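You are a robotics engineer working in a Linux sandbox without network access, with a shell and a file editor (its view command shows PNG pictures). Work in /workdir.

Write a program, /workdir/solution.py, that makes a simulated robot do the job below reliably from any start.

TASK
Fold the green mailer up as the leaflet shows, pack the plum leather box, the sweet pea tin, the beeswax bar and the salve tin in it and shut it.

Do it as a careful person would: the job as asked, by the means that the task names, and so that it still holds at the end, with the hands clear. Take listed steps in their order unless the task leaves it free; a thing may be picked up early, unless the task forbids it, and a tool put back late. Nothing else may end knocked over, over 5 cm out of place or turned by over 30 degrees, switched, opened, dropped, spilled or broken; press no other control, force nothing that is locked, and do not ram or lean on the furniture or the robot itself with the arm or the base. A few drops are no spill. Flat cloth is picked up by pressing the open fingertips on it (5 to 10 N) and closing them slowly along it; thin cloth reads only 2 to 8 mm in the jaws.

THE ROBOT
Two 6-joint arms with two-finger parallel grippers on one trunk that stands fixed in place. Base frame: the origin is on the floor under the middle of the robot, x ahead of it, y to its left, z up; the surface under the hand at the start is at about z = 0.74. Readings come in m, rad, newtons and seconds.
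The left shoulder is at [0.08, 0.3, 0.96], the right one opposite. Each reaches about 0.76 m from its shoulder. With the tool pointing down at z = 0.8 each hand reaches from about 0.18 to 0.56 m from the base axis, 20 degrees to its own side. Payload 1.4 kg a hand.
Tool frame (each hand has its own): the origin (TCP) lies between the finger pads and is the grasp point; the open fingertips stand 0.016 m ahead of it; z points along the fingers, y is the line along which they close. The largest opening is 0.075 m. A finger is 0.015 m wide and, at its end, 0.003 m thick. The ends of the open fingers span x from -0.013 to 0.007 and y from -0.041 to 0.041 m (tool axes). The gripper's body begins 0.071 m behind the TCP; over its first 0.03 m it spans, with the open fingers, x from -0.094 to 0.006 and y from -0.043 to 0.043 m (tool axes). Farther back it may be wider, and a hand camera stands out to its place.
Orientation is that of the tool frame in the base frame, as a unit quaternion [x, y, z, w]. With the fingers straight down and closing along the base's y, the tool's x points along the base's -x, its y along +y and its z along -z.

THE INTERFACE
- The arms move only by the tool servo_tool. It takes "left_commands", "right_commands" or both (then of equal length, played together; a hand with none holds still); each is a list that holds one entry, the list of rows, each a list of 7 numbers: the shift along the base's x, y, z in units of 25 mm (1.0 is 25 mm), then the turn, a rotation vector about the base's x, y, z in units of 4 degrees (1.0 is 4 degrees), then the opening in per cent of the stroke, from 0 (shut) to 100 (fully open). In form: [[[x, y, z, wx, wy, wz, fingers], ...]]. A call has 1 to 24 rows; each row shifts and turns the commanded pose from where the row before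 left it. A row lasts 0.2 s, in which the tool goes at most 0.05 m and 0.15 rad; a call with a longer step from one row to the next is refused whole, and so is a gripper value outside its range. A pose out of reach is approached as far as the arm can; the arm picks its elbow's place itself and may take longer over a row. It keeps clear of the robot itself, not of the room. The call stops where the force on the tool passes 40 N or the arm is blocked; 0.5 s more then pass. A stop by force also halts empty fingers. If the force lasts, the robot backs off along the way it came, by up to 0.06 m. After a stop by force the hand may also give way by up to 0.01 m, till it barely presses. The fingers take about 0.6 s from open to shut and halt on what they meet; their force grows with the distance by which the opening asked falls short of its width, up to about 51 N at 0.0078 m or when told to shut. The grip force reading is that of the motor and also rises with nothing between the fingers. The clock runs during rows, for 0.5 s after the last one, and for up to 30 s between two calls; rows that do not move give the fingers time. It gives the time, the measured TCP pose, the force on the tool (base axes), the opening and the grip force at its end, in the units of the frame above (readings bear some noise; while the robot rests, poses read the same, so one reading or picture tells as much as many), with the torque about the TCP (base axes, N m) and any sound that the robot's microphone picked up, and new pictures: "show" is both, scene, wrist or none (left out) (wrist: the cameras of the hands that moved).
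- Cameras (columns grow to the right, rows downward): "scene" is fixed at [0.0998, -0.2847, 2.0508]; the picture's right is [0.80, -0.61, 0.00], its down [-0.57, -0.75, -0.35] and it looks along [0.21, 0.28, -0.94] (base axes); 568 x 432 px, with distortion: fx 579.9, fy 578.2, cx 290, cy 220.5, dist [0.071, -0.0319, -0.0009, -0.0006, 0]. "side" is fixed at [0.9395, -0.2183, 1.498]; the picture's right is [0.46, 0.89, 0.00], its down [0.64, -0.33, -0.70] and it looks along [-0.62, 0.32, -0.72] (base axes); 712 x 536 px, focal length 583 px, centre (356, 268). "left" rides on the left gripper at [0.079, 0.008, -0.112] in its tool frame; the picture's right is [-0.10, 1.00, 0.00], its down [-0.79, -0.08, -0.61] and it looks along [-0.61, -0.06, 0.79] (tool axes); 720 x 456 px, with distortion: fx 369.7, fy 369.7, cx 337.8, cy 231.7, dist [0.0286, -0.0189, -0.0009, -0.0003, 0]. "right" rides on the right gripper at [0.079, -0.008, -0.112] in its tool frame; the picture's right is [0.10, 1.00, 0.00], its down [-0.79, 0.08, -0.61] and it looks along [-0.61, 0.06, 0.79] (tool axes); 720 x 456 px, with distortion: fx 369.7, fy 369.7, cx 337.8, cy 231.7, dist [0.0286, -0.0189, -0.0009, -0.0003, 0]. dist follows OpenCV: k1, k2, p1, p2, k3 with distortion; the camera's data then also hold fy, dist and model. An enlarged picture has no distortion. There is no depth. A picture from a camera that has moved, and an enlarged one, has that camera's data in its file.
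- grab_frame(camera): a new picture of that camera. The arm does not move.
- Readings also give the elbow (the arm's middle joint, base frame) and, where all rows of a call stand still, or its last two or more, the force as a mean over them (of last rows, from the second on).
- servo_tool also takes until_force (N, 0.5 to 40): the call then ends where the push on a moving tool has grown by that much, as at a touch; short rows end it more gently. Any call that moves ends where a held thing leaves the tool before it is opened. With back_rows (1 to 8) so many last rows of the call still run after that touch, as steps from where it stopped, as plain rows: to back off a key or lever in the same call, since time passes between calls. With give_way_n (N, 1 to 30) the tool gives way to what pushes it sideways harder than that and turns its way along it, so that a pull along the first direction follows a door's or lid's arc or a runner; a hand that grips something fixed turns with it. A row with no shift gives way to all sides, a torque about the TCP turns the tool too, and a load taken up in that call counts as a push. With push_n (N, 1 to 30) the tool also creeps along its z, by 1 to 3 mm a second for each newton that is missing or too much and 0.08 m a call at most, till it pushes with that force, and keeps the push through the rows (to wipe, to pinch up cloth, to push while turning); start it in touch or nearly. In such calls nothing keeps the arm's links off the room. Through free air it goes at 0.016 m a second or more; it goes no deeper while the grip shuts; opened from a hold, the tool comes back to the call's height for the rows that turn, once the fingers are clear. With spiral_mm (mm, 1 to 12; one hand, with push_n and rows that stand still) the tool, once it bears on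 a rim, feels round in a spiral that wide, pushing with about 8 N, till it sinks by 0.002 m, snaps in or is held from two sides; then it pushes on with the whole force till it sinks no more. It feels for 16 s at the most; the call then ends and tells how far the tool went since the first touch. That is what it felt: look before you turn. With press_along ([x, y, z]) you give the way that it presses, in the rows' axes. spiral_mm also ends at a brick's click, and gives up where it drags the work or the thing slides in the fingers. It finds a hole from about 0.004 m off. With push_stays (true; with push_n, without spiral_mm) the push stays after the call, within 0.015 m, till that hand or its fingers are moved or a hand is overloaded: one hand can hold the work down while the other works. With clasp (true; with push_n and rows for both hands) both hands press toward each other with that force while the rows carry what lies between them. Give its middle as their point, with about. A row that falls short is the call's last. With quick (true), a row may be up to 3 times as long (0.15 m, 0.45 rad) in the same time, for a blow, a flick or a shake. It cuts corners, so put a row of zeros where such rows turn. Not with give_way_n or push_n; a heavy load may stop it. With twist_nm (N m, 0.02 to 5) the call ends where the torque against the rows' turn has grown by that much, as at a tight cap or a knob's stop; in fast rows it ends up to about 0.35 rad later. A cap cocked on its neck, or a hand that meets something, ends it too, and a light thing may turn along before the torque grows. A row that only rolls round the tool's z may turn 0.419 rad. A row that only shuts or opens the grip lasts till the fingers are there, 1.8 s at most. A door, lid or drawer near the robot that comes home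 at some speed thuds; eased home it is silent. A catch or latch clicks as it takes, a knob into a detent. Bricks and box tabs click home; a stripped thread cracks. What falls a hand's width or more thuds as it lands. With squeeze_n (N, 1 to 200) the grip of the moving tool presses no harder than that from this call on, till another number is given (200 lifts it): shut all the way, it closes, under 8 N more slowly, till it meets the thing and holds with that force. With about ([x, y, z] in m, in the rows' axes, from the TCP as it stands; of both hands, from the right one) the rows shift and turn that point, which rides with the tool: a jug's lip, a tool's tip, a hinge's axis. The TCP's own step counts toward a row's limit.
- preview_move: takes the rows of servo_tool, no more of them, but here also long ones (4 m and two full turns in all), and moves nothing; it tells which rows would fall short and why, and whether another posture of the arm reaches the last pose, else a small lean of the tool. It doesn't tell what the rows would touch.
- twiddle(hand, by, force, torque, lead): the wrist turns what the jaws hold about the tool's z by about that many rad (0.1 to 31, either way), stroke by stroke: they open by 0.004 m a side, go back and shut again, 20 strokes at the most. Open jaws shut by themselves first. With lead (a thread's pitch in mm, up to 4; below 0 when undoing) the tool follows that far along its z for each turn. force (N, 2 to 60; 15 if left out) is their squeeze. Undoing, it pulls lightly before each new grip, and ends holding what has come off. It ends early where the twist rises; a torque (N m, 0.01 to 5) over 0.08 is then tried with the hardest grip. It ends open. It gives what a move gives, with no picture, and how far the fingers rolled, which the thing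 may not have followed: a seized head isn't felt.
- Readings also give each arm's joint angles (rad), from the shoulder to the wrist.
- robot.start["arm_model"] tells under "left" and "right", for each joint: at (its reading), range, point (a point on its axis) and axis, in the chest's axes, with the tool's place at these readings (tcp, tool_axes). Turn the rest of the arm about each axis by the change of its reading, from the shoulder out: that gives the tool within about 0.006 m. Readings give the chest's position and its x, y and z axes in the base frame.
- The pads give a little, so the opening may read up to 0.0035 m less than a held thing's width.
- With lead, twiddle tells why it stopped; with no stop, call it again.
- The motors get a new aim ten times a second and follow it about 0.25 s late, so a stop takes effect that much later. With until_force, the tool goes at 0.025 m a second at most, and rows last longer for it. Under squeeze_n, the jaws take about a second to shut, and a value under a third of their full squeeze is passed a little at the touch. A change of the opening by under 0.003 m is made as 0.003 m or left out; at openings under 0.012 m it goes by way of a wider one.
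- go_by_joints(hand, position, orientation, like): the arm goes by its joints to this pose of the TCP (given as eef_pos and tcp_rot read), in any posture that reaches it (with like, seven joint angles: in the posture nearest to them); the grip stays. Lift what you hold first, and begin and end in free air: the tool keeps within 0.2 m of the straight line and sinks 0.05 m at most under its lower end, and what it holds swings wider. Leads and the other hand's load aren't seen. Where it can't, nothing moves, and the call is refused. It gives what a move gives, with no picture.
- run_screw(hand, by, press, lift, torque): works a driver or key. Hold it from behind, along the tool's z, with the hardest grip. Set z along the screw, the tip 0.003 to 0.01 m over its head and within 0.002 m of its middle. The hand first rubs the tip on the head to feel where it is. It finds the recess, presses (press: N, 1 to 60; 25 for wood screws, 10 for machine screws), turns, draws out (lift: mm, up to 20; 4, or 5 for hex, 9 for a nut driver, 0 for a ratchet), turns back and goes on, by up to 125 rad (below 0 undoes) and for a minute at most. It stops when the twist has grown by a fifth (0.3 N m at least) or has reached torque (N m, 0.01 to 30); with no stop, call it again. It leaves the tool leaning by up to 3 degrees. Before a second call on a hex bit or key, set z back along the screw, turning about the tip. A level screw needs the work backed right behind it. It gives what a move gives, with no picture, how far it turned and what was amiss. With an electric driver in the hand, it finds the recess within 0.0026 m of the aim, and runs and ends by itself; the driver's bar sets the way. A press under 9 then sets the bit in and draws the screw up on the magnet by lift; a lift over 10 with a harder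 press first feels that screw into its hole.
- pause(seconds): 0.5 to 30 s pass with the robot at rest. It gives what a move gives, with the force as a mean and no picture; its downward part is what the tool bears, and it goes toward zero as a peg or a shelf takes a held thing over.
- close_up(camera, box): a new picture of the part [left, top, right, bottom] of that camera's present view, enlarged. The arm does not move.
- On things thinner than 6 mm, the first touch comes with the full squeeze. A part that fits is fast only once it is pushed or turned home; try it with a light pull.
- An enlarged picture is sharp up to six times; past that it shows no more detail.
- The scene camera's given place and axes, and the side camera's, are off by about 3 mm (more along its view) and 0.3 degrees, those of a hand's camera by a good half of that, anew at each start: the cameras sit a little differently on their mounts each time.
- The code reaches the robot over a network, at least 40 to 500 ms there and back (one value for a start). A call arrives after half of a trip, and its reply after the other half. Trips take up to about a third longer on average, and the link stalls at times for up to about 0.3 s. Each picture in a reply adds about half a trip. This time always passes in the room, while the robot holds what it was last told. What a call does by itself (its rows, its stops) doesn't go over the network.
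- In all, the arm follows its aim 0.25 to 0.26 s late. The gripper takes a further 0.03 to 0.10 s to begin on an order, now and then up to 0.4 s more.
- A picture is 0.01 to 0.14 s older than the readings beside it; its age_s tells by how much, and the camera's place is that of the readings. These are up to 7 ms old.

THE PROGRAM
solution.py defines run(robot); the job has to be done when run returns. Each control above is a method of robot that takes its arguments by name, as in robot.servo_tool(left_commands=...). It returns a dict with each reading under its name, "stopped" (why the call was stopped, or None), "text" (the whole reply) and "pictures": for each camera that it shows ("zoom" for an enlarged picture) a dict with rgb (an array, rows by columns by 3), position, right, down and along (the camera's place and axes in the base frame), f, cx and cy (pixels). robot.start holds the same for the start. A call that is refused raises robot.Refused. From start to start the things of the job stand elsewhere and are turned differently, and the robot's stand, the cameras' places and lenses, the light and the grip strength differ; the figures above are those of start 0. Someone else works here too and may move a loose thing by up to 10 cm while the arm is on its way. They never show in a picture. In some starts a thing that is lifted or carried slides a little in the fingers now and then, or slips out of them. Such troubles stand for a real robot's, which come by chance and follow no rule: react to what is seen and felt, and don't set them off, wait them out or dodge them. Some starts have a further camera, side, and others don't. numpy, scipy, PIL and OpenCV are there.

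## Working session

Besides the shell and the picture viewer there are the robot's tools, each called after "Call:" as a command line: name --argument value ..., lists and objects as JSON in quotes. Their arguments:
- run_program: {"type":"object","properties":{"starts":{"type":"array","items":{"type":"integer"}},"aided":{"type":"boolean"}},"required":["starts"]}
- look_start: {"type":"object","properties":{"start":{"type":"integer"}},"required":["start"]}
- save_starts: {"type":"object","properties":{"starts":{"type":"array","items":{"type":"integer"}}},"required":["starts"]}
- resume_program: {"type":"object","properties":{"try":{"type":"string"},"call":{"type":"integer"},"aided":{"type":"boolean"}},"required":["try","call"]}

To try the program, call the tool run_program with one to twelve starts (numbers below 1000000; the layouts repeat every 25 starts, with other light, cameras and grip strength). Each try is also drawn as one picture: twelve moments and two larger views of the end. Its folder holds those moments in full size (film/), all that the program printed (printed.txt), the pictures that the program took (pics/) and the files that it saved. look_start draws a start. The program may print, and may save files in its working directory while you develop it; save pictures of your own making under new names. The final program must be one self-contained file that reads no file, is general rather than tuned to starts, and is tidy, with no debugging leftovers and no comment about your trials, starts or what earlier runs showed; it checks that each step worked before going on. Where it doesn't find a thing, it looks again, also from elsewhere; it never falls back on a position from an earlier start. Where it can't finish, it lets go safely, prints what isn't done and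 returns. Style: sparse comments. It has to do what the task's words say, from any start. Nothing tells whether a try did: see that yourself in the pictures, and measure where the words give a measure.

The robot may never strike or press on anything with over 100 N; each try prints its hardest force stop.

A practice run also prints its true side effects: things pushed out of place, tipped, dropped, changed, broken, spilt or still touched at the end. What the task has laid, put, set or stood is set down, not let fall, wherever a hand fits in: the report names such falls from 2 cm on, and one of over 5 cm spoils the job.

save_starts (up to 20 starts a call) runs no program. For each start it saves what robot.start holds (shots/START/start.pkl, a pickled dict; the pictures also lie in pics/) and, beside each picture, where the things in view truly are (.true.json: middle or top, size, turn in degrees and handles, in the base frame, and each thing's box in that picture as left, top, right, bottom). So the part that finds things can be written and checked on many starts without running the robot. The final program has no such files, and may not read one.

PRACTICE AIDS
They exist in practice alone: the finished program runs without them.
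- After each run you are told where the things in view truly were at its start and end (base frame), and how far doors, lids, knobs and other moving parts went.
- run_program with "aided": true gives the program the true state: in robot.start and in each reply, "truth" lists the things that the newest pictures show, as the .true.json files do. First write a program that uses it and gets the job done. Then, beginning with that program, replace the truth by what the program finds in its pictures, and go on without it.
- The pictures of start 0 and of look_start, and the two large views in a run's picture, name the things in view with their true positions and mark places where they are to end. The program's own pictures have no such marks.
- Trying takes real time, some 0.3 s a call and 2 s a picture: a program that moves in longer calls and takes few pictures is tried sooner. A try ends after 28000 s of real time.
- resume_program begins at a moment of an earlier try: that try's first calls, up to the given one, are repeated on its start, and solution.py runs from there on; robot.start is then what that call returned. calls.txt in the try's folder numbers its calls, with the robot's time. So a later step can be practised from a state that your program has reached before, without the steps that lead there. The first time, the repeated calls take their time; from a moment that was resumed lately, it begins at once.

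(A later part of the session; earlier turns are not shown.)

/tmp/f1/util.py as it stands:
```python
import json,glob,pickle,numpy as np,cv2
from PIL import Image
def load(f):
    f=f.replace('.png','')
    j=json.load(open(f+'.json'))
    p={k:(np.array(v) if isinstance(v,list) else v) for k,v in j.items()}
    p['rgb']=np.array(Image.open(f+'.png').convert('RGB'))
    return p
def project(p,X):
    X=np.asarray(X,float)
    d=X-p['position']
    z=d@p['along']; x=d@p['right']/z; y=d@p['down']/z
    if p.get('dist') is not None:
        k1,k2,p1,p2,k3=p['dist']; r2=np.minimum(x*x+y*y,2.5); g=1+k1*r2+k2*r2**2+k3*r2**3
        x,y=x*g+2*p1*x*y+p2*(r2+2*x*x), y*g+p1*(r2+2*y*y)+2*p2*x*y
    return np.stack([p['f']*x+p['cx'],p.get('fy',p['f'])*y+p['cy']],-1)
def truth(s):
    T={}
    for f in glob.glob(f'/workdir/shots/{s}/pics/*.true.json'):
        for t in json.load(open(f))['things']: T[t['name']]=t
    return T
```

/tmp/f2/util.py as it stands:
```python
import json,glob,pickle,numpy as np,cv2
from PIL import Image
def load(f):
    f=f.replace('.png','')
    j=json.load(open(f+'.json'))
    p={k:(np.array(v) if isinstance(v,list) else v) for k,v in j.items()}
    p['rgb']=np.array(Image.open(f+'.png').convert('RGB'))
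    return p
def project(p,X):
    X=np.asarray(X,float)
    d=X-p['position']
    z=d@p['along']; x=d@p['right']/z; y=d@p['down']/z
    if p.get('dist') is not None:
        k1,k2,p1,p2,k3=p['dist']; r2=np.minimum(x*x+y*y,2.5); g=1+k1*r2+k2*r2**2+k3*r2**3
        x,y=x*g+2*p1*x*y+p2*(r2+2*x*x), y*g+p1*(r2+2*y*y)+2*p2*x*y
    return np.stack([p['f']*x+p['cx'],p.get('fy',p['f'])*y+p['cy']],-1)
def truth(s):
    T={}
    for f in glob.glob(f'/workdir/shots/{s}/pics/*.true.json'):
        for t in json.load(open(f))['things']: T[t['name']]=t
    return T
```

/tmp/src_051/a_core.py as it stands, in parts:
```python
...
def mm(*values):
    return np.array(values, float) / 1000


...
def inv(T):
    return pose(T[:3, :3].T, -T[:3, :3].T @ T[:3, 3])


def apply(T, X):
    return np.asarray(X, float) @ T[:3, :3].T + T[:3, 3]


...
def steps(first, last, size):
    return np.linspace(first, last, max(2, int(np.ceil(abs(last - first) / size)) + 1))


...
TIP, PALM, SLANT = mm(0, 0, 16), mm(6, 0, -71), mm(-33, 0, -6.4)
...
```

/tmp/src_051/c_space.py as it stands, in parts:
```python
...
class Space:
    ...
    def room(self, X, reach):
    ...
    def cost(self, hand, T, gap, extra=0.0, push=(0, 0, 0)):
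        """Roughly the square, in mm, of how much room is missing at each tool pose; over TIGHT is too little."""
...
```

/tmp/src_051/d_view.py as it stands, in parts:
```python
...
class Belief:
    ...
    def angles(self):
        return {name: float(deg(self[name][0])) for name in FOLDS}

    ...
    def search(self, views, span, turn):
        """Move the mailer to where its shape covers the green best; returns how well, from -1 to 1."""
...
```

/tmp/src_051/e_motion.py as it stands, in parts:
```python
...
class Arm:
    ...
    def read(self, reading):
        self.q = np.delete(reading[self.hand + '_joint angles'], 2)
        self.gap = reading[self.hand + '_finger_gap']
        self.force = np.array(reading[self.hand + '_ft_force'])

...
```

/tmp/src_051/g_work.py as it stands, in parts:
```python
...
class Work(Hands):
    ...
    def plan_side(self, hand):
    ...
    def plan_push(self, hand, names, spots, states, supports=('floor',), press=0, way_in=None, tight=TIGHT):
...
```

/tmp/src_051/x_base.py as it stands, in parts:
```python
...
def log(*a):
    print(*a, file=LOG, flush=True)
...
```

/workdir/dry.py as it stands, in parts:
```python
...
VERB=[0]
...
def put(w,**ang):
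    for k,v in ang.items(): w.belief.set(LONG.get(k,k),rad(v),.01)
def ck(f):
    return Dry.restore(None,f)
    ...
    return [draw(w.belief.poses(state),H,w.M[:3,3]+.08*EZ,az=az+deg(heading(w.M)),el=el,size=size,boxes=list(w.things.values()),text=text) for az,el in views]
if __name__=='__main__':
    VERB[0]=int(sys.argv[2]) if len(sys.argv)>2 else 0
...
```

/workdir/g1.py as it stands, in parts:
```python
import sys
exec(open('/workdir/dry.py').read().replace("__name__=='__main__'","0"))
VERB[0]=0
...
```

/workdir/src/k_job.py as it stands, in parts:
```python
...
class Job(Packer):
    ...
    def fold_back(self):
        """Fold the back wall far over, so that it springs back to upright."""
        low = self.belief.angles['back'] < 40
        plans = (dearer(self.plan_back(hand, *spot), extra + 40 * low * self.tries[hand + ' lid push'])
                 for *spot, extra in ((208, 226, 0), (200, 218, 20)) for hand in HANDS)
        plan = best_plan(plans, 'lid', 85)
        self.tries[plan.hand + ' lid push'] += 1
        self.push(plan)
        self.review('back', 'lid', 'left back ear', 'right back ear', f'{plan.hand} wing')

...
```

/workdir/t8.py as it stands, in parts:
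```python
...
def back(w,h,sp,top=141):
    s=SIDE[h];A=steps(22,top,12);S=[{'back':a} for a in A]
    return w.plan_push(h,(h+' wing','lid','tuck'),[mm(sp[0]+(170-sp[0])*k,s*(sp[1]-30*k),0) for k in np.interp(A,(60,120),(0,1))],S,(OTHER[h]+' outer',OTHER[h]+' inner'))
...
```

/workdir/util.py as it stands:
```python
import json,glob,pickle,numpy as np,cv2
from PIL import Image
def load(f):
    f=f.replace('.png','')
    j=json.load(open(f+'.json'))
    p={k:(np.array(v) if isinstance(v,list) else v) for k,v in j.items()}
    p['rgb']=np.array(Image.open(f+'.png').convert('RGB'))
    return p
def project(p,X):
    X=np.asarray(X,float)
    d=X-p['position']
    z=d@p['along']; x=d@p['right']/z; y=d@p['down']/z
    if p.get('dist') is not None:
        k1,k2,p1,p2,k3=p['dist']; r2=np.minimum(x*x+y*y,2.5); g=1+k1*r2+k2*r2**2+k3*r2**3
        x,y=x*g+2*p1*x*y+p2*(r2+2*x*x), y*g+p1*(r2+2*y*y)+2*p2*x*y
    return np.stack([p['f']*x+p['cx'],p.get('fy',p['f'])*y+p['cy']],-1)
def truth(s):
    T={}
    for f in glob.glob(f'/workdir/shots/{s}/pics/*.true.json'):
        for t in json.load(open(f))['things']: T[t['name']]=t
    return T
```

View /workdir/pics/a.png

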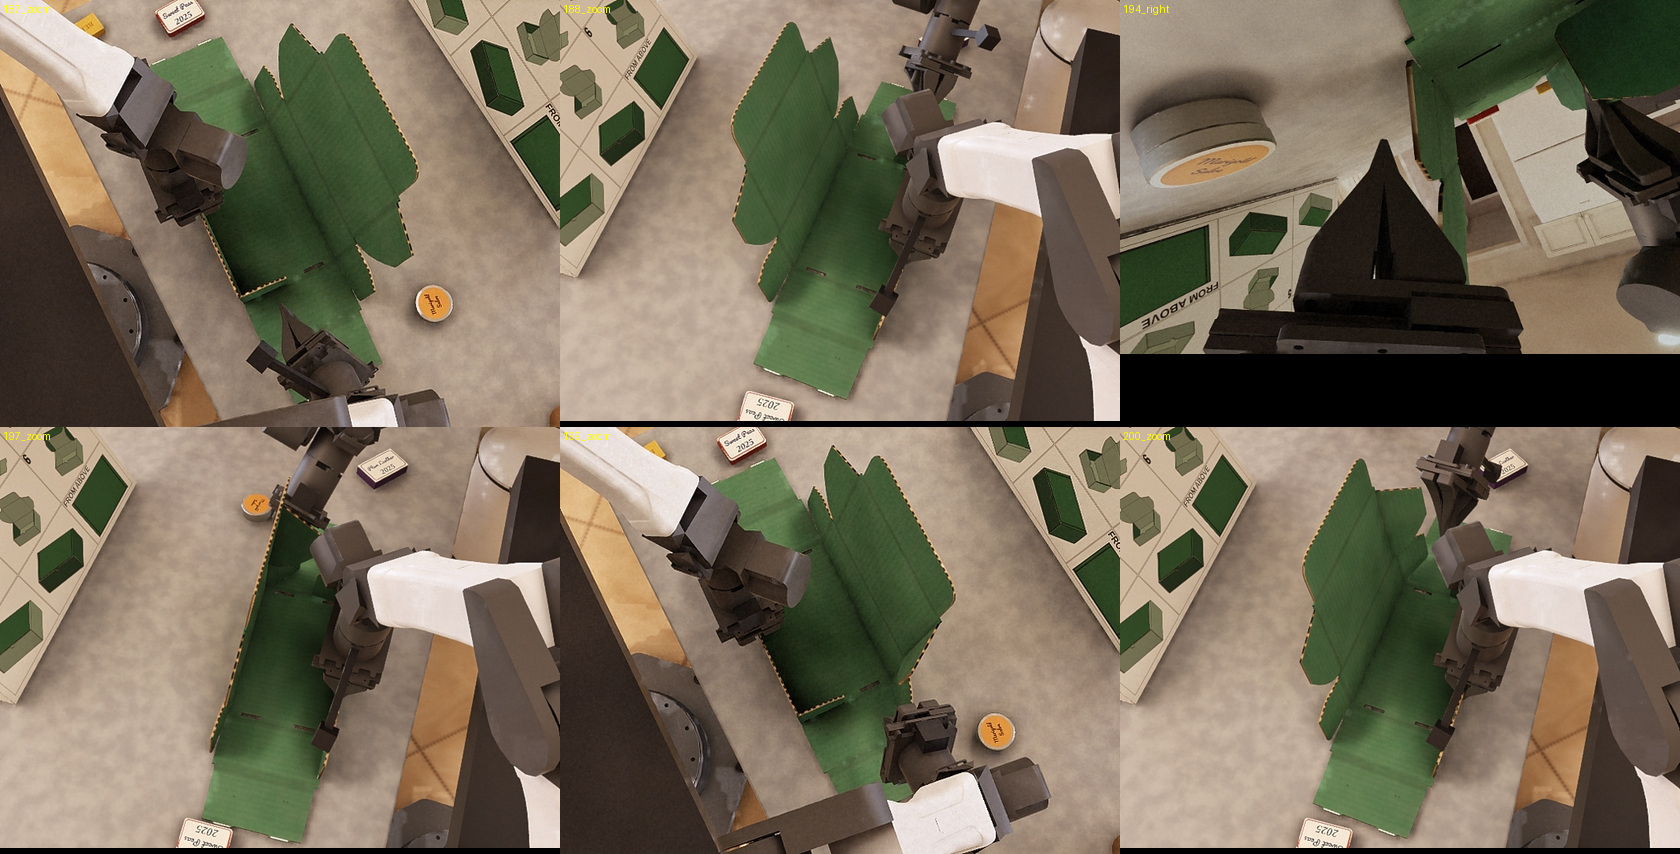

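```bash
cd /workdir; grep -n "def steer" -B2 -A48 src/c_space.py; grep -n "^TIGHT\|TIGHT *=" src/*.py; grep -n "def cost" -A32 src/c_space.py; cat > g2.py <<'E'
import sys
exec(open('/workdir/dry.py').read().replace("__name__=='__main__'","0"))
VERB[0]=1
w=ck('051_start312/ck_08.pkl'); hand='right'; wall='back'; ear='right back ear'
states = [{ear: a} for a in steps(w.belief.angles[ear] - 1, 158, 15)]
for x,y in ((93, 150), (104, 155), (88, 142)):
    p=w.plan_push(hand,(ear,),mm(x,-y,0),states)
    print(x,y,p and p.cost)
    if p:
        for st,a in zip(states,p.path):
            T=inv(w.M)@a.T; print('  ',round(st[ear]),(apply(T,TIP)*1000).round(),T[:3,2].round(2),T[:3,0].round(2),w.room(hand,st).cost(hand,a.T[None],0,push=a.push).round())
E
python3 g2.py
```

```text
161-
162-
163:def steer(hand, stations):
164-    """Tool poses through the stations that keep the most room and turn little, and the worst cost among them."""
165-    options, links = [ORIENTATIONS] * len(stations), stations[0].space.belief.links
166-    for _ in range(3):
167-        layers, total = [], None
168-        for station, R in zip(stations, options):
169-            T, wish = station.place(R)
170-            T, wish = T[wish < 200], wish[wish < 200]
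171-            cost = station.space.cost(hand, T, station.gap, push=station.push)
172-            keep = np.flatnonzero(cost < 400)
173-            if not len(keep):
174-                return None, np.inf
175-            T, cost, own = T[keep], cost[keep], (cost + wish)[keep]
176-            came = None
177-            if layers:
178-                now, last = (np.float32(deg(links(hand, poses))) for poses in (T, layers[-1][0]))
179-                turn = (now ** 2).sum(1)[:, None] + (last ** 2).sum(1) - 2 * now @ last.T
180-                through = total.astype(np.float32) + 0.02 * turn + 2 * np.maximum(turn - 26 ** 2, 0)
181-                came = through.argmin(1)
182-                own = own + through[np.arange(len(came)), came]
183-            layers.append((T, cost, came))
184-            total = own
185-        k, path, worst = total.argmin(), [], 0
186-        for T, cost, came in layers[::-1]:
187-            path.insert(0, T[k])
188-            worst = max(worst, cost[k])
189-            k = None if came is None else came[k]
190-        options = [JITTER @ T[:3, :3] for T in path]
191-    if np.abs(np.diff(links(hand, np.array(path)), axis=0)).max() > rad(32):
192-        worst = max(worst, 2 * TIGHT)
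193-    return path, worst
194-
195-
196-def choose(hand, strokes, stations, wish):
197-    """The best of several whole strokes (stroke, station, 4, 4), and its worst cost."""
198-    worst, total = np.zeros(len(strokes)), np.array(wish, float)
199-    for k, station in enumerate(stations):
200-        live = np.flatnonzero(worst < 400)
201-        cost = station.space.cost(hand, strokes[live, k], station.gap, push=station.push)
202-        worst[live] = np.maximum(worst[live], cost)
203-        total[live] += cost / len(stations)
204-    best = np.argmin(total + worst)
205-    return best, worst[best]
206-
207-
208-def joint_line(hand, A, B, belief, step=0.02):
209-    a, b = np.clip(belief.joints(hand, np.array([A, B])), Q_MIN, Q_MAX)
210-    shift, turn = distance(A, B)
211-    n = int(np.ceil(max(shift, 0.22 * turn, 0.2 * np.abs(a - b).max(), step) / step))
src/c_space.py:56:TIGHT = 100
115:    def cost(self, hand, T, gap, extra=0.0, push=(0, 0, 0)):
116-        """Roughly the square, in mm, of how much room is missing at each tool pose; over TIGHT is too little."""
117-        q = self.belief.links(hand, T)
118-        lead = q - self.belief[hand + ' joints']
119-        cost = (np.maximum(0.115 - joint_room(lead), 0) * 110) ** 2
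120-        live = np.flatnonzero(cost < 400)
121-        cost[cost >= 400] = 1e4
122-        if not len(live):
123-            return cost
124-        lead = lead[live] + give(hand, q[live], push)
125-        cost[live] += (np.maximum(0.04 - joint_room(lead), 0) * 100) ** 2
126-        lack = np.zeros(len(live))
127-        for angles, other in ((q[live], self.arm), (lead, self.lead)):
128-            X, radii = body(hand, angles, gap, COARSE)
129-            lack = np.maximum(lack, STAND_MARGIN - stand_room(X, radii))
130-            if other:
131-                lack = np.maximum(lack, overlap(X, radii, other) + ARM_MARGIN + extra)
132-        cost[live] += (800 * lack) ** 2
133-        live = live[cost[live] < 400]
134-        X, radii = body(hand, q[live], gap, FINE)
135-        reach = np.tile(radii + MARGINS + extra, len(live))
136-        lack = 1000 * np.maximum(reach - self.room(apply(self.belief.trunk, X.reshape(-1, 3)), reach), 0).reshape(X.shape[:2])
137-        cost[live] += 0.7 * lack.max(1, initial=0) ** 2 + 0.15 * (lack ** 2).sum(1)
138-        if hand in self.cargo and len(live):
139-            X = self.cargo[hand] @ T[live, :3, :3].transpose(0, 2, 1) + T[live, None, :3, 3]
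140-            room = self.room(X.reshape(-1, 3), 0.014 + extra).reshape(X.shape[:2]).min(1)
141-            cost[live] += (1000 * np.maximum(0.014 + extra - room, 0)) ** 2
142-        return cost
143-
144-
145-def orientations():
146-    k = np.arange(190) + 0.5
147-    tilt, bearing = np.arccos(1 - 1.1 * k / len(k)), k * np.pi * (3 - 5 ** 0.5)
93 150 2.5845016245807866
   -4 [  88. -149.   22.] [ 0.01  0.83 -0.56] [-0.58 -0.46 -0.68] [0.]
   11 [  74. -151.   27.] [ 0.01  0.84 -0.55] [-0.61 -0.43 -0.67] [0.]
   26 [  60. -147.   32.] [ 0.02  0.84 -0.54] [-0.54 -0.44 -0.72] [3.]
   41 [  50. -142.   35.] [ 0.03  0.83 -0.55] [-0.45 -0.48 -0.75] [0.]
   55 [  42. -135.   37.] [ 0.05  0.83 -0.56] [-0.42 -0.49 -0.77] [0.]
   70 [  36. -125.   39.] [ 0.05  0.83 -0.56] [-0.32 -0.51 -0.8 ] [0.]
   85 [  33. -114.   41.] [ 0.05  0.82 -0.58] [-0.25 -0.55 -0.8 ] [0.]
   99 [  32. -102.   41.] [ 0.06  0.81 -0.58] [-0.17 -0.56 -0.81] [0.]
   114 [ 34. -91.  40.] [ 0.06  0.8  -0.6 ] [-0.09 -0.59 -0.8 ] [0.]
   129 [ 39. -80.  39.] [ 0.08  0.76 -0.64] [ 0.02 -0.65 -0.76] [0.]
   143 [ 46. -71.  36.] [ 0.1   0.74 -0.67] [ 0.09 -0.68 -0.73] [0.]
   158 [ 56. -64.  33.] [ 0.13  0.71 -0.69] [ 0.13 -0.7  -0.7 ] [0.]
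104 155 0
   -4 [  90. -154.   33.] [-0.15  0.64 -0.76] [0.24 0.76 0.6 ] [0.]
   11 [  74. -155.   38.] [-0.17  0.67 -0.72] [0.33 0.73 0.6 ] [0.]
   26 [  62. -152.   43.] [-0.15  0.72 -0.68] [0.38 0.68 0.63] [0.]
   41 [  51. -146.   46.] [-0.13  0.72 -0.68] [0.36 0.67 0.65] [0.]
   55 [  42. -138.   49.] [-0.11  0.75 -0.65] [0.36 0.64 0.68] [0.]
   70 [  35. -127.   51.] [-0.08  0.77 -0.63] [0.3  0.62 0.73] [0.]
   85 [  31. -114.   53.] [-0.05  0.78 -0.62] [0.22 0.61 0.76] [0.]
   99 [  31. -101.   53.] [-0.01  0.77 -0.64] [0.08 0.64 0.77] [0.]
   114 [ 33. -89.  52.] [ 0.02  0.74 -0.68] [-0.03  0.68  0.74] [0.]
   129 [ 39. -77.  50.] [ 0.06  0.74 -0.67] [-0.1   0.67  0.74] [0.]
   143 [ 47. -67.  47.] [ 0.1   0.74 -0.66] [-0.15  0.67  0.73] [0.]
   158 [ 57. -60.  44.] [ 0.14  0.74 -0.66] [-0.16  0.67  0.73] [0.]
88 142 1.2688415755074163
   -4 [  85. -141.   18.] [-0.34  0.55 -0.76] [0.35 0.83 0.44] [1.]
   11 [  73. -143.   22.] [-0.33  0.61 -0.72] [0.48 0.77 0.42] [0.]
   26 [  62. -140.   26.] [-0.27  0.7  -0.66] [0.61 0.65 0.45] [0.]
   41 [  53. -135.   29.] [-0.19  0.77 -0.61] [0.65 0.57 0.51] [1.]
   55 [  47. -130.   31.] [-0.12  0.73 -0.68] [0.43 0.65 0.63] [1.]
   70 [  42. -123.   32.] [-0.1   0.71 -0.69] [0.38 0.67 0.64] [0.]
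   85 [  39. -113.   33.] [-0.08  0.73 -0.68] [0.33 0.66 0.67] [0.]
   99 [  38. -104.   34.] [-0.04  0.71 -0.7 ] [0.23 0.69 0.68] [0.]
   114 [ 39. -94.  33.] [ 0.01  0.65 -0.76] [0.07 0.75 0.65] [0.]
   129 [ 43. -85.  32.] [ 0.07  0.65 -0.75] [-0.04  0.76  0.65] [0.]
   143 [ 49. -77.  30.] [ 0.1   0.64 -0.76] [-0.1   0.77  0.63] [0.]
   158 [ 57. -72.  27.] [ 0.14  0.6  -0.79] [-0.11  0.8   0.59] [0.]
```

```bash
cd /workdir; cat > rolls.py <<'E'
import sys,re,glob,os
for d in sorted(glob.glob('runs/05[01]_start*')):
    L=open(d+'/log.txt').read().split('\nSTEP ')
    out=[]
    for i,b in enumerate(L):
        m=re.match(r'\d+ fold the (\w+) side (\d)',b)
        if not m or int(m[2])>2: continue
        H=m[1][0].upper()
        def ang(l): return ','.join((re.search(H+k+r':([-\d?]+)',l) or [0,'0'])[1] for k in('outer','top','inner'))
        ls=b.split('\n'); k=[j for j,l in enumerate(ls) if 'MID' in l]
        if k: out.append(f"{H}{m[2]} {re.search(r'e(\[.*?\])',ls[k[0]-1])[1].replace(' ','')} {ang(ls[k[0]])} n{len(k)}")
    print(d[-3:],' | '.join(out))
E
python3 rolls.py; cat shutset.py u2.py; sed -n 58,113p src/c_space.py
```

```text
200 L1 [0,-6,1] 85,90,22 n6 | R1 [2,8,2] 85,90,20 n6
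201 R1 [-2,8,0] 86,90,24 n6 | L1 [3,-7,2] 86,91,20 n6
204 L1 [0,37,-11] 21,71,8 n4 | L2 [-11,16,-15] 6,132,7 n4
205 R1 [1,6,1] 86,90,20 n6 | L1 [-1,-6,-1] 86,92,21 n6
208 L1 [0,-6,0] 87,93,21 n6 | R1 [3,6,2] 85,92,16 n6
210 L1 [1,-6,1] 86,91,21 n6 | R1 [-1,4,2] 87,94,18 n8
211 L1 [1,-7,2] 85,90,21 n6 | R1 [1,7,1] 86,92,17 n6
213 L1 [0,-8,2] 84,88,22 n6 | R1 [3,6,4] 84,88,21 n6
215 L1 [1,-5,1] 88,98,16 n6 | R1 [2,-2,10] 74,75,37 n8
217 R1 [-3,7,-1] 88,98,16 n6 | L1 [0,-8,1] 88,95,16 n6
220 L1 [1,-4,0] 88,98,17 n6 | R1 [1,6,2] 87,95,16 n6
223 R1 [-4,2,-3] 89,98,23 n6 | L1 [2,-8,3] 85,89,21 n6
302 R1 [1,8,0] 87,95,15 n6 | L1 [2,-9,3] 84,88,22 n6
303 R1 [-2,4,-2] 89,98,21 n6 | L1 [3,-7,3] 85,90,21 n6
306 R1 [1,5,4] 83,87,24 n6 | L1 [2,-6,4] 84,89,20 n6
307 L1 [1,-6,3] 86,92,18 n8 | R1 [2,9,5] 78,70,44 n6
309 L1 [4,-7,4] 85,90,21 n6 | R1 [-21,-9,-22] 2,30,-1 n4 | R2 [-8,-13,-12] 7,127,10 n4
312 
314 L1 [0,-7,2] 86,92,21 n6 | R1 [0,7,1] 87,93,20 n6
316 L1 [3,-6,5] 84,91,17 n6 | R1 [2,7,4] 84,90,18 n6
318 R1 [-2,6,0] 87,94,19 n6 | L1 [3,-7,0] 86,91,20 n6
319 L1 [1,-4,-2] 88,98,18 n6 | R1 [-2,7,-1] 88,98,15 n6
321 L1 [2,-6,1] 86,91,21 n6 | R1 [-22,-10,-18] 2,35,-1 n4 | R2 [-19,-11,-18] 2,26,-1 n4
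324 R1 [-16,-15,-18] 5,41,-0 n4 | R2 [-10,-19,-16] 4,126,9 n4
"""test set of looks after shut strokes"""
from rl import *
import re
def cases(runs):
    for run in runs:
        L=open(f'runs/{run}/log.txt').read().split('\n'); steps_=[]
        for l in L:
            if l.startswith('STEP'): steps_.append([int(l.split()[1]),l,None])
            elif 'LOOK' in l and steps_: steps_[-1][2]=int(re.search(r'\] (\d+) ',l)[1])
        first=next((k for k,l,n in steps_ if 'shut the lid' in l),None)
        if not first: continue
        for k,l,n in steps_:
            if k>=first and n and re.search('shut the lid|press the lid|hands away',l):
                nxt=f'{run}/ck_{k+1:02d}.pkl'
                if not os.path.exists('runs/'+nxt): nxt=f'{run}/ck_end.pkl'
                if os.path.exists('runs/'+nxt): yield run,first,k,n,nxt,l.split(' ',2)[2][:14]
def build(run,first,k,n,nxt,what):
    w=at_call(run,first,n); a,b=ck(f'{run}/ck_{k:02d}.pkl'),ck(nxt)
    err=w.belief['place']-np.r_[w.trueM[:2,3],heading(w.trueM)]
    w.belief['place'][:]=np.r_[a.trueM[:2,3],heading(a.trueM)]+err
    w.before=a.ang; w.ang=b.ang; w.goalplace=np.r_[b.trueM[:2,3],heading(b.trueM)]+err; w.tilt=b.tilt; w.what=what; w.tag=f'{run[4:]} {k} {what}'
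    for name,T in w.packed.items(): w.things[name]=w.belief.M@T,ITEMS[name].half
    F=picture_files(run); calls=[c for c in range(n-len(w.fixed)-1,n+1) if c in F]
    w.run,w.calls=run,calls
    return w
if __name__=='__main__':
    runs=sorted(d.split('/')[-1] for d in glob.glob('runs/050_*')); S=[]
    for c in cases(runs):
        try: w=build(*c)
        except Exception as e: print(c,e); continue
        if len(w.calls)==len(w.fixed)+2:
            S.append(c); print(len(S)-1,w.run[:3],w.tag,len(w.calls),((w.goalplace-w.belief['place'])*(1e3,1e3,57.3)).round().tolist(),w.tilt,[round(w.ang.get(k,0)) for k in('lid','tuck','Lwing','Rwing')])
    pickle.dump(S,open('shutset.pkl','wb'))
from shutset import *
S=pickle.load(open('shutset.pkl','rb'))
G=[dict(lid=88,tuck=92),dict(lid=48,tuck=69),dict(lid=16,tuck=66)]
VERB[0]=int(os.environ.get('V',0))
for i in eval(sys.argv[1]):
    w=build(*S[i]); b=w.belief; b.lock(['front','back']); V=views_of(w,w.run,w.calls); t0=time.process_time()
    t=b.decide(V,G); a=b.angles
    print(i,w.tag,((b['place']-w.goalplace)*(1e3,1e3,57.3)).round().tolist(),[f"{w.ang[k]:.0f}({a[LONG[k]]:.0f})" for k in('lid','tuck','Lwing','Rwing')],sum(t.values()),f'{time.process_time()-t0:.0f}s',flush=True)

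def stand_room(X, radii):
    return np.min([(box_distance(X[:, :-3], *box) - radii[:-3]).min(1) for box in STAND], 0)


def apart(left, right):
    (X, a), (Y, b) = left, right
    return (np.linalg.norm(X[:, :, None] - Y[:, None], axis=-1) - a[:, None] - b).min((1, 2))


def overlap(X, radii, others):
    flat, (centres, sizes) = X.reshape(-1, 3).astype(np.float32), (np.float32(part) for part in others)
    room = np.sqrt(np.abs((flat ** 2).sum(1) + (centres ** 2).sum(1)[:, None] - 2 * centres @ flat.T)) - sizes[:, None]
    return (radii - room.min(0).reshape(X.shape[:2])).max(1)


class Space:
    """What a hand keeps clear of: the table, panels, boxes, the robot's stand and the other arm.

    The arms keep apart both where they are and where their motors' aims lead, as the robot's own check asks."""

    def __init__(self, belief, panels, boxes, cargo, arm=None, lead=None):
        self.belief, self.panels, self.boxes, self.cargo, self.arm, self.lead = belief, panels, boxes, cargo, arm, lead

    def beside(self, hand, T, gap, push=(0, 0, 0)):
        q = self.belief.links(hand, T)
        lead = q - self.belief[hand + ' joints'] + give(hand, q, push)
        arm, lead = ((X[0], radii) for X, radii in (body(hand, angles, gap, COARSE) for angles in (q, lead)))
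        return Space(self.belief, self.panels, self.boxes, self.cargo, arm, lead)

    def room(self, X, reach):
        room = X[:, 2] - TABLE_Z
        for T, half in self.boxes:
            near = np.flatnonzero(X[:, 2] < T[2, 3] + np.abs(T[2, :3]) @ half + reach)
            room[near] = np.minimum(room[near], box_distance(X[near], T, half))
        for name, T in self.panels.items():
            off = np.abs(X @ T[:3, 2] - T[:3, 3] @ T[:3, 2] - CARD / 2) - CARD / 2
            near = np.flatnonzero(off < reach)
            flat = (X[near] - T[:3, 3]) @ T[:3, :2]
            beyond = PANELS[name].beyond(flat)
            room[near] = np.minimum(room[near], np.hypot(np.maximum(beyond, 0), np.maximum(off[near], 0)))
        return room

    def pierced(self, hand, T, gap):
        """For sequences of tool poses: at which of them a finger has passed through a panel."""
        centres, _, jaws = FINE[hand]
        X = (centres + np.outer(jaws * gap / 2, EY)) @ np.swapaxes(T[..., :3, :3], -1, -2) + T[..., None, :3, 3]
        hits = np.zeros(X.shape[:-1], bool)[..., 1:, :]
        for name, frame in self.panels.items():
            local = apply(inv(frame), X) - CARD / 2 * EZ
            before, after = local[..., :-1, :, :], local[..., 1:, :, :]
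            over = before[..., 2] * after[..., 2] < 0
            before, after = before[over], after[over]
            flat = (before + (after - before) * before[:, 2:] / (before - after)[:, 2:])[:, :2]
            hits[over] |= PANELS[name].beyond(flat) < 0.002
        return np.cumsum(hits.any(-1), -1) > 0
```

```bash
cd /workdir; sed -n 1,56p src/c_space.py; cat rl.py
```

```text
def finger_balls():
    """Rows of x, y (outward from the pad), z and radius in mm."""
    balls = []
    for z, r, n in ((14.5, 1.5, 3), (8, 2, 3), (0, 2.4, 4), (-10, 3, 5), (-22, 5, 5), (-36, 8, 5), (-52, 11, 5), (-64, 12, 5)):
        slant = max(-94, -6 - (16 - z) * 88 / 73)
        for t in np.linspace(0, 1, n):
            thick = max(min(r, 3), r * (1 - 0.4 * t))
            balls.append((6 - r + t * (slant + 1.5 * thick - 6 + r), thick, z, thick))
    return balls


def tool_balls(hand, finger, rail, links):
    """Centres of the hand's balls, the radii of these and of the links' balls, and the jaw that carries each."""
    eye = np.array([90, 8 * SIDE[hand], -122])
    balls = [(x, jaw * y, z, r, jaw) for x, y, z, r in finger for jaw in (1, -1)]
    balls += [(*ball, 0) for ball in rail]
    balls += [(-44, 0, -115, 32, 0), (-44, 0, -140, 33, 0), (-44, 0, -170, 42, 0), (*eye, 20, 0)]
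    balls += [(*(eye * (t, t, 1)), 10, 0) for t in (0, 0.22, 0.44, 0.66)]
    balls = np.array(balls, float)
    return balls[:, :3] / 1000, np.r_[balls[:, 3], links] / 1000, balls[:, 4]


FINE = {hand: tool_balls(hand, finger_balls(),
                         [(x, y, -86, 15) for x in (-79, -56, -32, -9) for y in (-28, 0, 28)]
                         + [(x, y, -78, 7) for x in (-87, -1) for y in (-36, 36)],
                         (41, 42, 41, 35, 35, 35, 52, 52, 46, 38, 38, 38)) for hand in HANDS}
COARSE = {hand: tool_balls(hand, [(-3, 2, 4, 13), (-17, 5, -22, 24), (-14, 10, -55, 25), (-48, 9, -50, 24), (-81, 11, -64, 19)],
                           [(x, y, -85, 28) for x in (-74, -14) for y in (-23, 23)],
                           (40, 45, 50, 42, 35, 35, 54, 85, 46, 38, 38, 38)) for hand in HANDS}


def body(hand, q, gap, model):
    """Centres and radii of balls that cover the hand and the arm, for several sets of joint angles."""
    centres, radii, jaws = model[hand]
    centres = centres + np.outer(jaws * gap / 2, EY)
    T, points, axes = joint_frames(hand, np.reshape(q, (-1, 6)))
    _, shoulder, elbow, top, wrist, _ = points.transpose(1, 0, 2)
    knee = elbow + (top - elbow) * 0.29 + np.cross(top - elbow, axes[:, 1]) * 0.175
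    links = [wrist + 0.063 * SIDE[hand] * axes[:, 4], (wrist + top) / 2] + [top + t * (knee - top) for t in (0, 0.24, 0.48, 0.72, 1)]
    links += [(knee + elbow) / 2] + [elbow + t * (shoulder - elbow) for t in (0, 0.25, 0.5, 0.75)]
    tool = centres @ T[:, :3, :3].transpose(0, 2, 1) + T[:, None, :3, 3]
    return np.concatenate([tool, np.stack(links, 1)], 1), radii


def box_distance(X, T, half):
    beyond = np.abs(apply(inv(T), X)) - half
    return np.linalg.norm(np.maximum(beyond, 0), axis=-1) + np.minimum(beyond.max(-1), 0)


STAND = [(pose(p=(0.025, 0, 0.82)), mm(135, 440, 30)), (pose(p=(0.025, 0, 0.85)), mm(138, 160, 18)),
         (pose(p=(-0.1, 0, 1.2)), mm(40, 40, 400))]
MARGINS = np.r_[np.clip(0.14 * np.linalg.norm(FINE['left'][0] - TIP, axis=1) - 0.003, -0.002, 0.014), np.full(12, 0.016)]
ARM_MARGIN, STAND_MARGIN = 0.026, 0.016
TIGHT = 100
from dry import *
def picture_files(run):
    P=[p for p in sorted(glob.glob(f'runs/{run}/pics/*.png'),key=lambda p:int(p.split('/')[-1].split('_')[0])) if '/000_' not in p]
    C=[int(l.split()[0]) for l in open(f'runs/{run}/calls.txt') if l[0].isdigit() and l.split()[-1] in('close_up','grab_frame')][-len(P):]
    return dict(zip(C,P))
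def at_call(run,k,n):
    w=ck(f'{run}/ck_{k:02d}.pkl')
    for d in pickle.load(open(f'runs/{run}/data.pkl','rb')):
        if d['n']<=n: a=w.arms[d['h']]; a.q=d['q']; a.way=d['way']; a.push=d['push']; a.gap=d['rows'][-1][6]*.00075
    return w
def views_of(w,run,calls):
    F=picture_files(run); V=[]
    for n in calls:
        p=load(F[n]); c=F[n].split('_')[-1][:-4]
        V.append(w.view(c if c in HANDS else min(w.fixed,key=lambda k:np.linalg.norm(w.fixed[k].mount[:3,3]-p['position'])),p))
    return V
def angs(w): return ' '.join(f'{SHORT(k)}:{v:.0f}' for k,v in w.belief.angles.items() if abs(v)>1.5)
```

```bash
cd /workdir; cat > fsim.py <<'E'
"""2D quasi-static flap + inner finger's back. u outward, z up (mm)."""
import numpy as np
from itertools import product
rad=np.radians
L=np.array([68.,7,65]); H=108.2
S=[0,25,50,70]; TH=[3,6,16,23]
def pts(a):
    c=np.cumsum(rad(a),-1); d=np.stack([np.cos(c),np.sin(c)],-1)
    P=np.concatenate([np.zeros_like(d[...,:1,:]),np.cumsum(d*L[:,None],-2)],-2)+(H,0)
    return P,d
def cr(a,b): return a[...,0]*b[...,1]-a[...,1]*b[...,0]
def sim(keys,M,ratio,mu,bias,n=260):
    """keys rows: u,z (pad-side tip), tilt, fu, fz"""
    M=np.maximum(np.array(M,float),12); a=.58*(M-12); N=len(a); keys=np.array(keys,float)
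    Y=np.stack([ratio,np.ones(N),np.ones(N)],1)*123
    p=keys[0,:2]+bias+(14,0); br=np.zeros((4,N)); out=[]; prev=np.r_[keys[0,:2]+(14,0),keys[0,2],0,0]; last=[None]*4; peak=np.zeros(N)
    for key in keys:
        m=int(n*max(1,np.linalg.norm(key[:2]-prev[:2])/6))
        for k in range(m):
            c=prev+(key-prev)*(k+1)/m; t=rad(c[2]); up=np.array([np.sin(t),np.cos(t)]); inw=np.array([-np.cos(t),np.sin(t)])
            P,d=pts(a); tau=np.zeros((N,3)); F=np.zeros((N,2)); tip=p+3*inw
            C=[]
            for j in (3,1):
                r=P[:,j]-p; s=r@up; w=r@inw; th=np.interp(s,S,TH); sl=(np.interp(s+2,S,TH)-np.interp(s-2,S,TH))/4
                nrm=(inw-sl[:,None]*up)/np.hypot(1,sl)[:,None]; pen=np.where((s>0)&(w>-1),np.minimum(th-w,s),0)
                C.append((P[:,j],nrm,pen,j,s))
            for j in (2,0):
                r=tip-P[:,j]; s=(r*d[:,j]).sum(1); h=cr(d[:,j],r); nrm=np.stack([-d[:,j,1],d[:,j,0]],1)
                pen=np.where((s>0)&(s<L[j])&(h<3),np.minimum(h,L[j]-s),0); C.append((tip,nrm,pen,j+1,s))
            for i,(X,nrm,pen,j,s) in enumerate(C):
                fn=3*np.maximum(pen,0); tan=np.stack([-nrm[:,1],nrm[:,0]],1)
                ds=0 if last[i] is None else s-last[i]; last[i]=s
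                sg=np.sign((tan*(up if i<2 else -d[:,j-1])).sum(1))
                br[i]=np.clip(br[i]-2*ds*sg,-mu*fn,mu*fn); f=fn[:,None]*nrm+br[i][:,None]*tan
                F-=f
                for q in range(j): tau[:,q]+=cr(X-P[:,q],f)
            M=np.maximum(M,a); rest=.58*(M-12)
            tau-=Y*(.75+M/400)*(a-rest)/(M-rest); tau[:,0]+=-6*np.cos(rad(a[:,0]))+200*np.maximum(-a[:,0],0)*.2
            a=a+np.clip(tau*(.0006,.002,.002),-.1,.1)*1.5
            p=p+.05*(F+.25*(c[:2]+bias-p)+c[3:]); p[:,1]=np.maximum(p[:,1],1); peak=np.maximum(peak,np.linalg.norm(F,axis=1))
        prev=key; out.append(np.c_[a,p-key[:2]])
    return np.array(out),peak
E
cat > f1.py <<'E'
import sys,os
exec(open('/workdir/dry.py').read().replace("__name__=='__main__'","0"))
import fsim
W=ck('051_start309/ck_19.pkl')
def keys_for(bel):
    put(W,Router=bel[0],Rtop=bel[1],Rinner=bel[2]); got=[]
    W.plan_across=lambda hand,way,f,keys,*a,**k: got.extend(keys)
    W.plan_side('right'); del W.plan_across
    return got
def rows(keys): return [(*(k.tip*1000),k.tilt,*k.push) for k in keys]
def test(bel,M,show=0):
    keys=keys_for(bel)[:-4]; G=list(product((1.1,1.4,1.7,2,2.4),(.15,.4,.9),(-4,0,4))); G=np.array(G)
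    out,peak=fsim.sim(rows(keys),np.tile(M,(len(G),1)),G[:,0],G[:,1],np.c_[0*G[:,2],G[:,2]])
    ok=(out[-1,:,0]>70)&(out[-1,:,1]>65)
    print(bel,M,'ok by ratio',ok.reshape(5,-1).sum(1),'by mu',ok.reshape(5,3,3).sum((0,2)),'peak',peak.max().round(1))
    if show:
        i=[k for k,g in enumerate(G) if tuple(g)==show][0]
        for k,o in zip(keys,out): print('   ',(k.tip*1000).round(),round(k.tilt),round(k.gap*1000),np.round(k.push,1),[round(v) for v in k.state.values()],'->',o[i].round())
if __name__=='__main__':
    sh=eval(sys.argv[1]) if len(sys.argv)>1 else 0
    test((13,12,8),(38,52,13),sh); test((2,12,8),(0,52,0),sh); test((5,-8,35),(0,64,0)); test((11,5,7),(0,58,0)); test((0,22,0),(0,50,0)); test((12,22,0),(33,55,13)); test((12,22,0),(0,55,0)); test((1,22,0),(40,50,13))
E
time python3 f1.py "(1.4,.4,0)"
```

```text
(13, 12, 8) (38, 52, 13) ok by ratio [5 2 1 0 0] by mu [0 2 6] peak 8.7
    [237.  30.] 11 52 [-2.2 -0.7] [13, 12, 8] -> [14. 24.  1. -5. -2.]
    [224.  55.] 11 52 [-2.2 -0.7] [24, 12, 9] -> [20. 30.  4. -6. -5.]
    [198.  81.] 11 52 [-2.2 -0.7] [35, 18, 11] -> [28. 36.  7. -5. -5.]
    [169.  98.] 11 58 [-1.8 -0.5] [46, 24, 11] -> [38. 40.  9. -1. -4.]
    [145. 107.] 11 64 [-1.5 -0.4] [58, 24, 11] -> [48. 44.  9.  2. -4.]
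    [119. 112.] 11 69 [-1.4 -0.4] [69, 24, 11] -> [61. 45. 10.  2. -2.]
    [ 93. 111.] 11 70 [-1.4 -0.4] [80, 24, 11] -> [72. 46. 10.  2.  0.]
    [ 91. 107.] 11 70 [-2.  -0.6] [90, 23, 9] -> [74. 48. 11. -1.  2.]
    [93. 96.] 11 70 [-3.  -1.1] [90, 30, 9] -> [72. 55. 16. -7.  4.]
    [85. 85.] 11 70 [-2. -3.] [90, 55, 9] -> [68. 67. 27. -4. -2.]
    [78. 72.] 12 70 [-0.5 -4.3] [90, 80, 10] -> [66. 79. 35.  2. -7.]
    [79. 61.] 12 53 [ 0.  -4.6] [90, 95, 18] -> [59. 87. 43.  1. -9.]
(2, 12, 8) (0, 52, 0) ok by ratio [4 1 0 0 0] by mu [0 2 3] peak 6.7
    [245.   5.] 11 52 [-2.2 -0.5] [2, 12, 8] -> [-1. 24.  1. -2. -0.]
    [236.  32.] 11 52 [-2.2 -0.3] [13, 12, 9] -> [ 4. 34.  5. -6. -3.]
    [217.  62.] 11 52 [-2.2 -0.7] [24, 18, 11] -> [10. 43.  8. -4. -6.]
    [191.  84.] 11 52 [-2.2 -0.7] [35, 24, 11] -> [19. 48. 11. -2. -5.]
    [169.  98.] 11 58 [-1.8 -0.5] [47, 24, 11] -> [32. 48. 10.  0. -4.]
    [145. 107.] 11 64 [-1.5 -0.4] [58, 24, 11] -> [45. 48. 10.  2. -2.]
    [119. 112.] 11 69 [-1.4 -0.4] [69, 24, 11] -> [59. 47. 10.  2. -1.]
    [ 93. 111.] 11 70 [-1.4 -0.4] [80, 24, 11] -> [73. 46.  9.  2.  0.]
    [ 91. 107.] 11 70 [-2.  -0.6] [90, 23, 9] -> [75. 48. 10. -1.  2.]
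    [93. 96.] 11 70 [-3.  -1.1] [90, 30, 9] -> [73. 55. 15. -7.  4.]
    [85. 85.] 11 70 [-2. -3.] [90, 55, 9] -> [69. 67. 26. -4. -2.]
    [78. 72.] 12 70 [-0.5 -4.3] [90, 80, 10] -> [66. 79. 35.  2. -7.]
    [79. 61.] 12 53 [ 0.  -4.6] [90, 95, 18] -> [59. 87. 42.  1. -9.]
(5, -8, 35) (0, 64, 0) ok by ratio [6 0 0 0 0] by mu [2 3 1] peak 5.0
(11, 5, 7) (0, 58, 0) ok by ratio [2 0 0 0 0] by mu [1 0 1] peak 5.1
(0, 22, 0) (0, 50, 0) ok by ratio [5 1 0 0 0] by mu [0 3 3] peak 7.4
(12, 22, 0) (33, 55, 13) ok by ratio [4 1 0 0 0] by mu [1 1 3] peak 6.6
(12, 22, 0) (0, 55, 0) ok by ratio [1 0 0 0 0] by mu [0 1 0] peak 8.7
(1, 22, 0) (40, 50, 13) ok by ratio [5 2 1 0 0] by mu [0 2 6] peak 6.8
real	0m27.772s
user	0m27.596s
sys	0m0.103s
```

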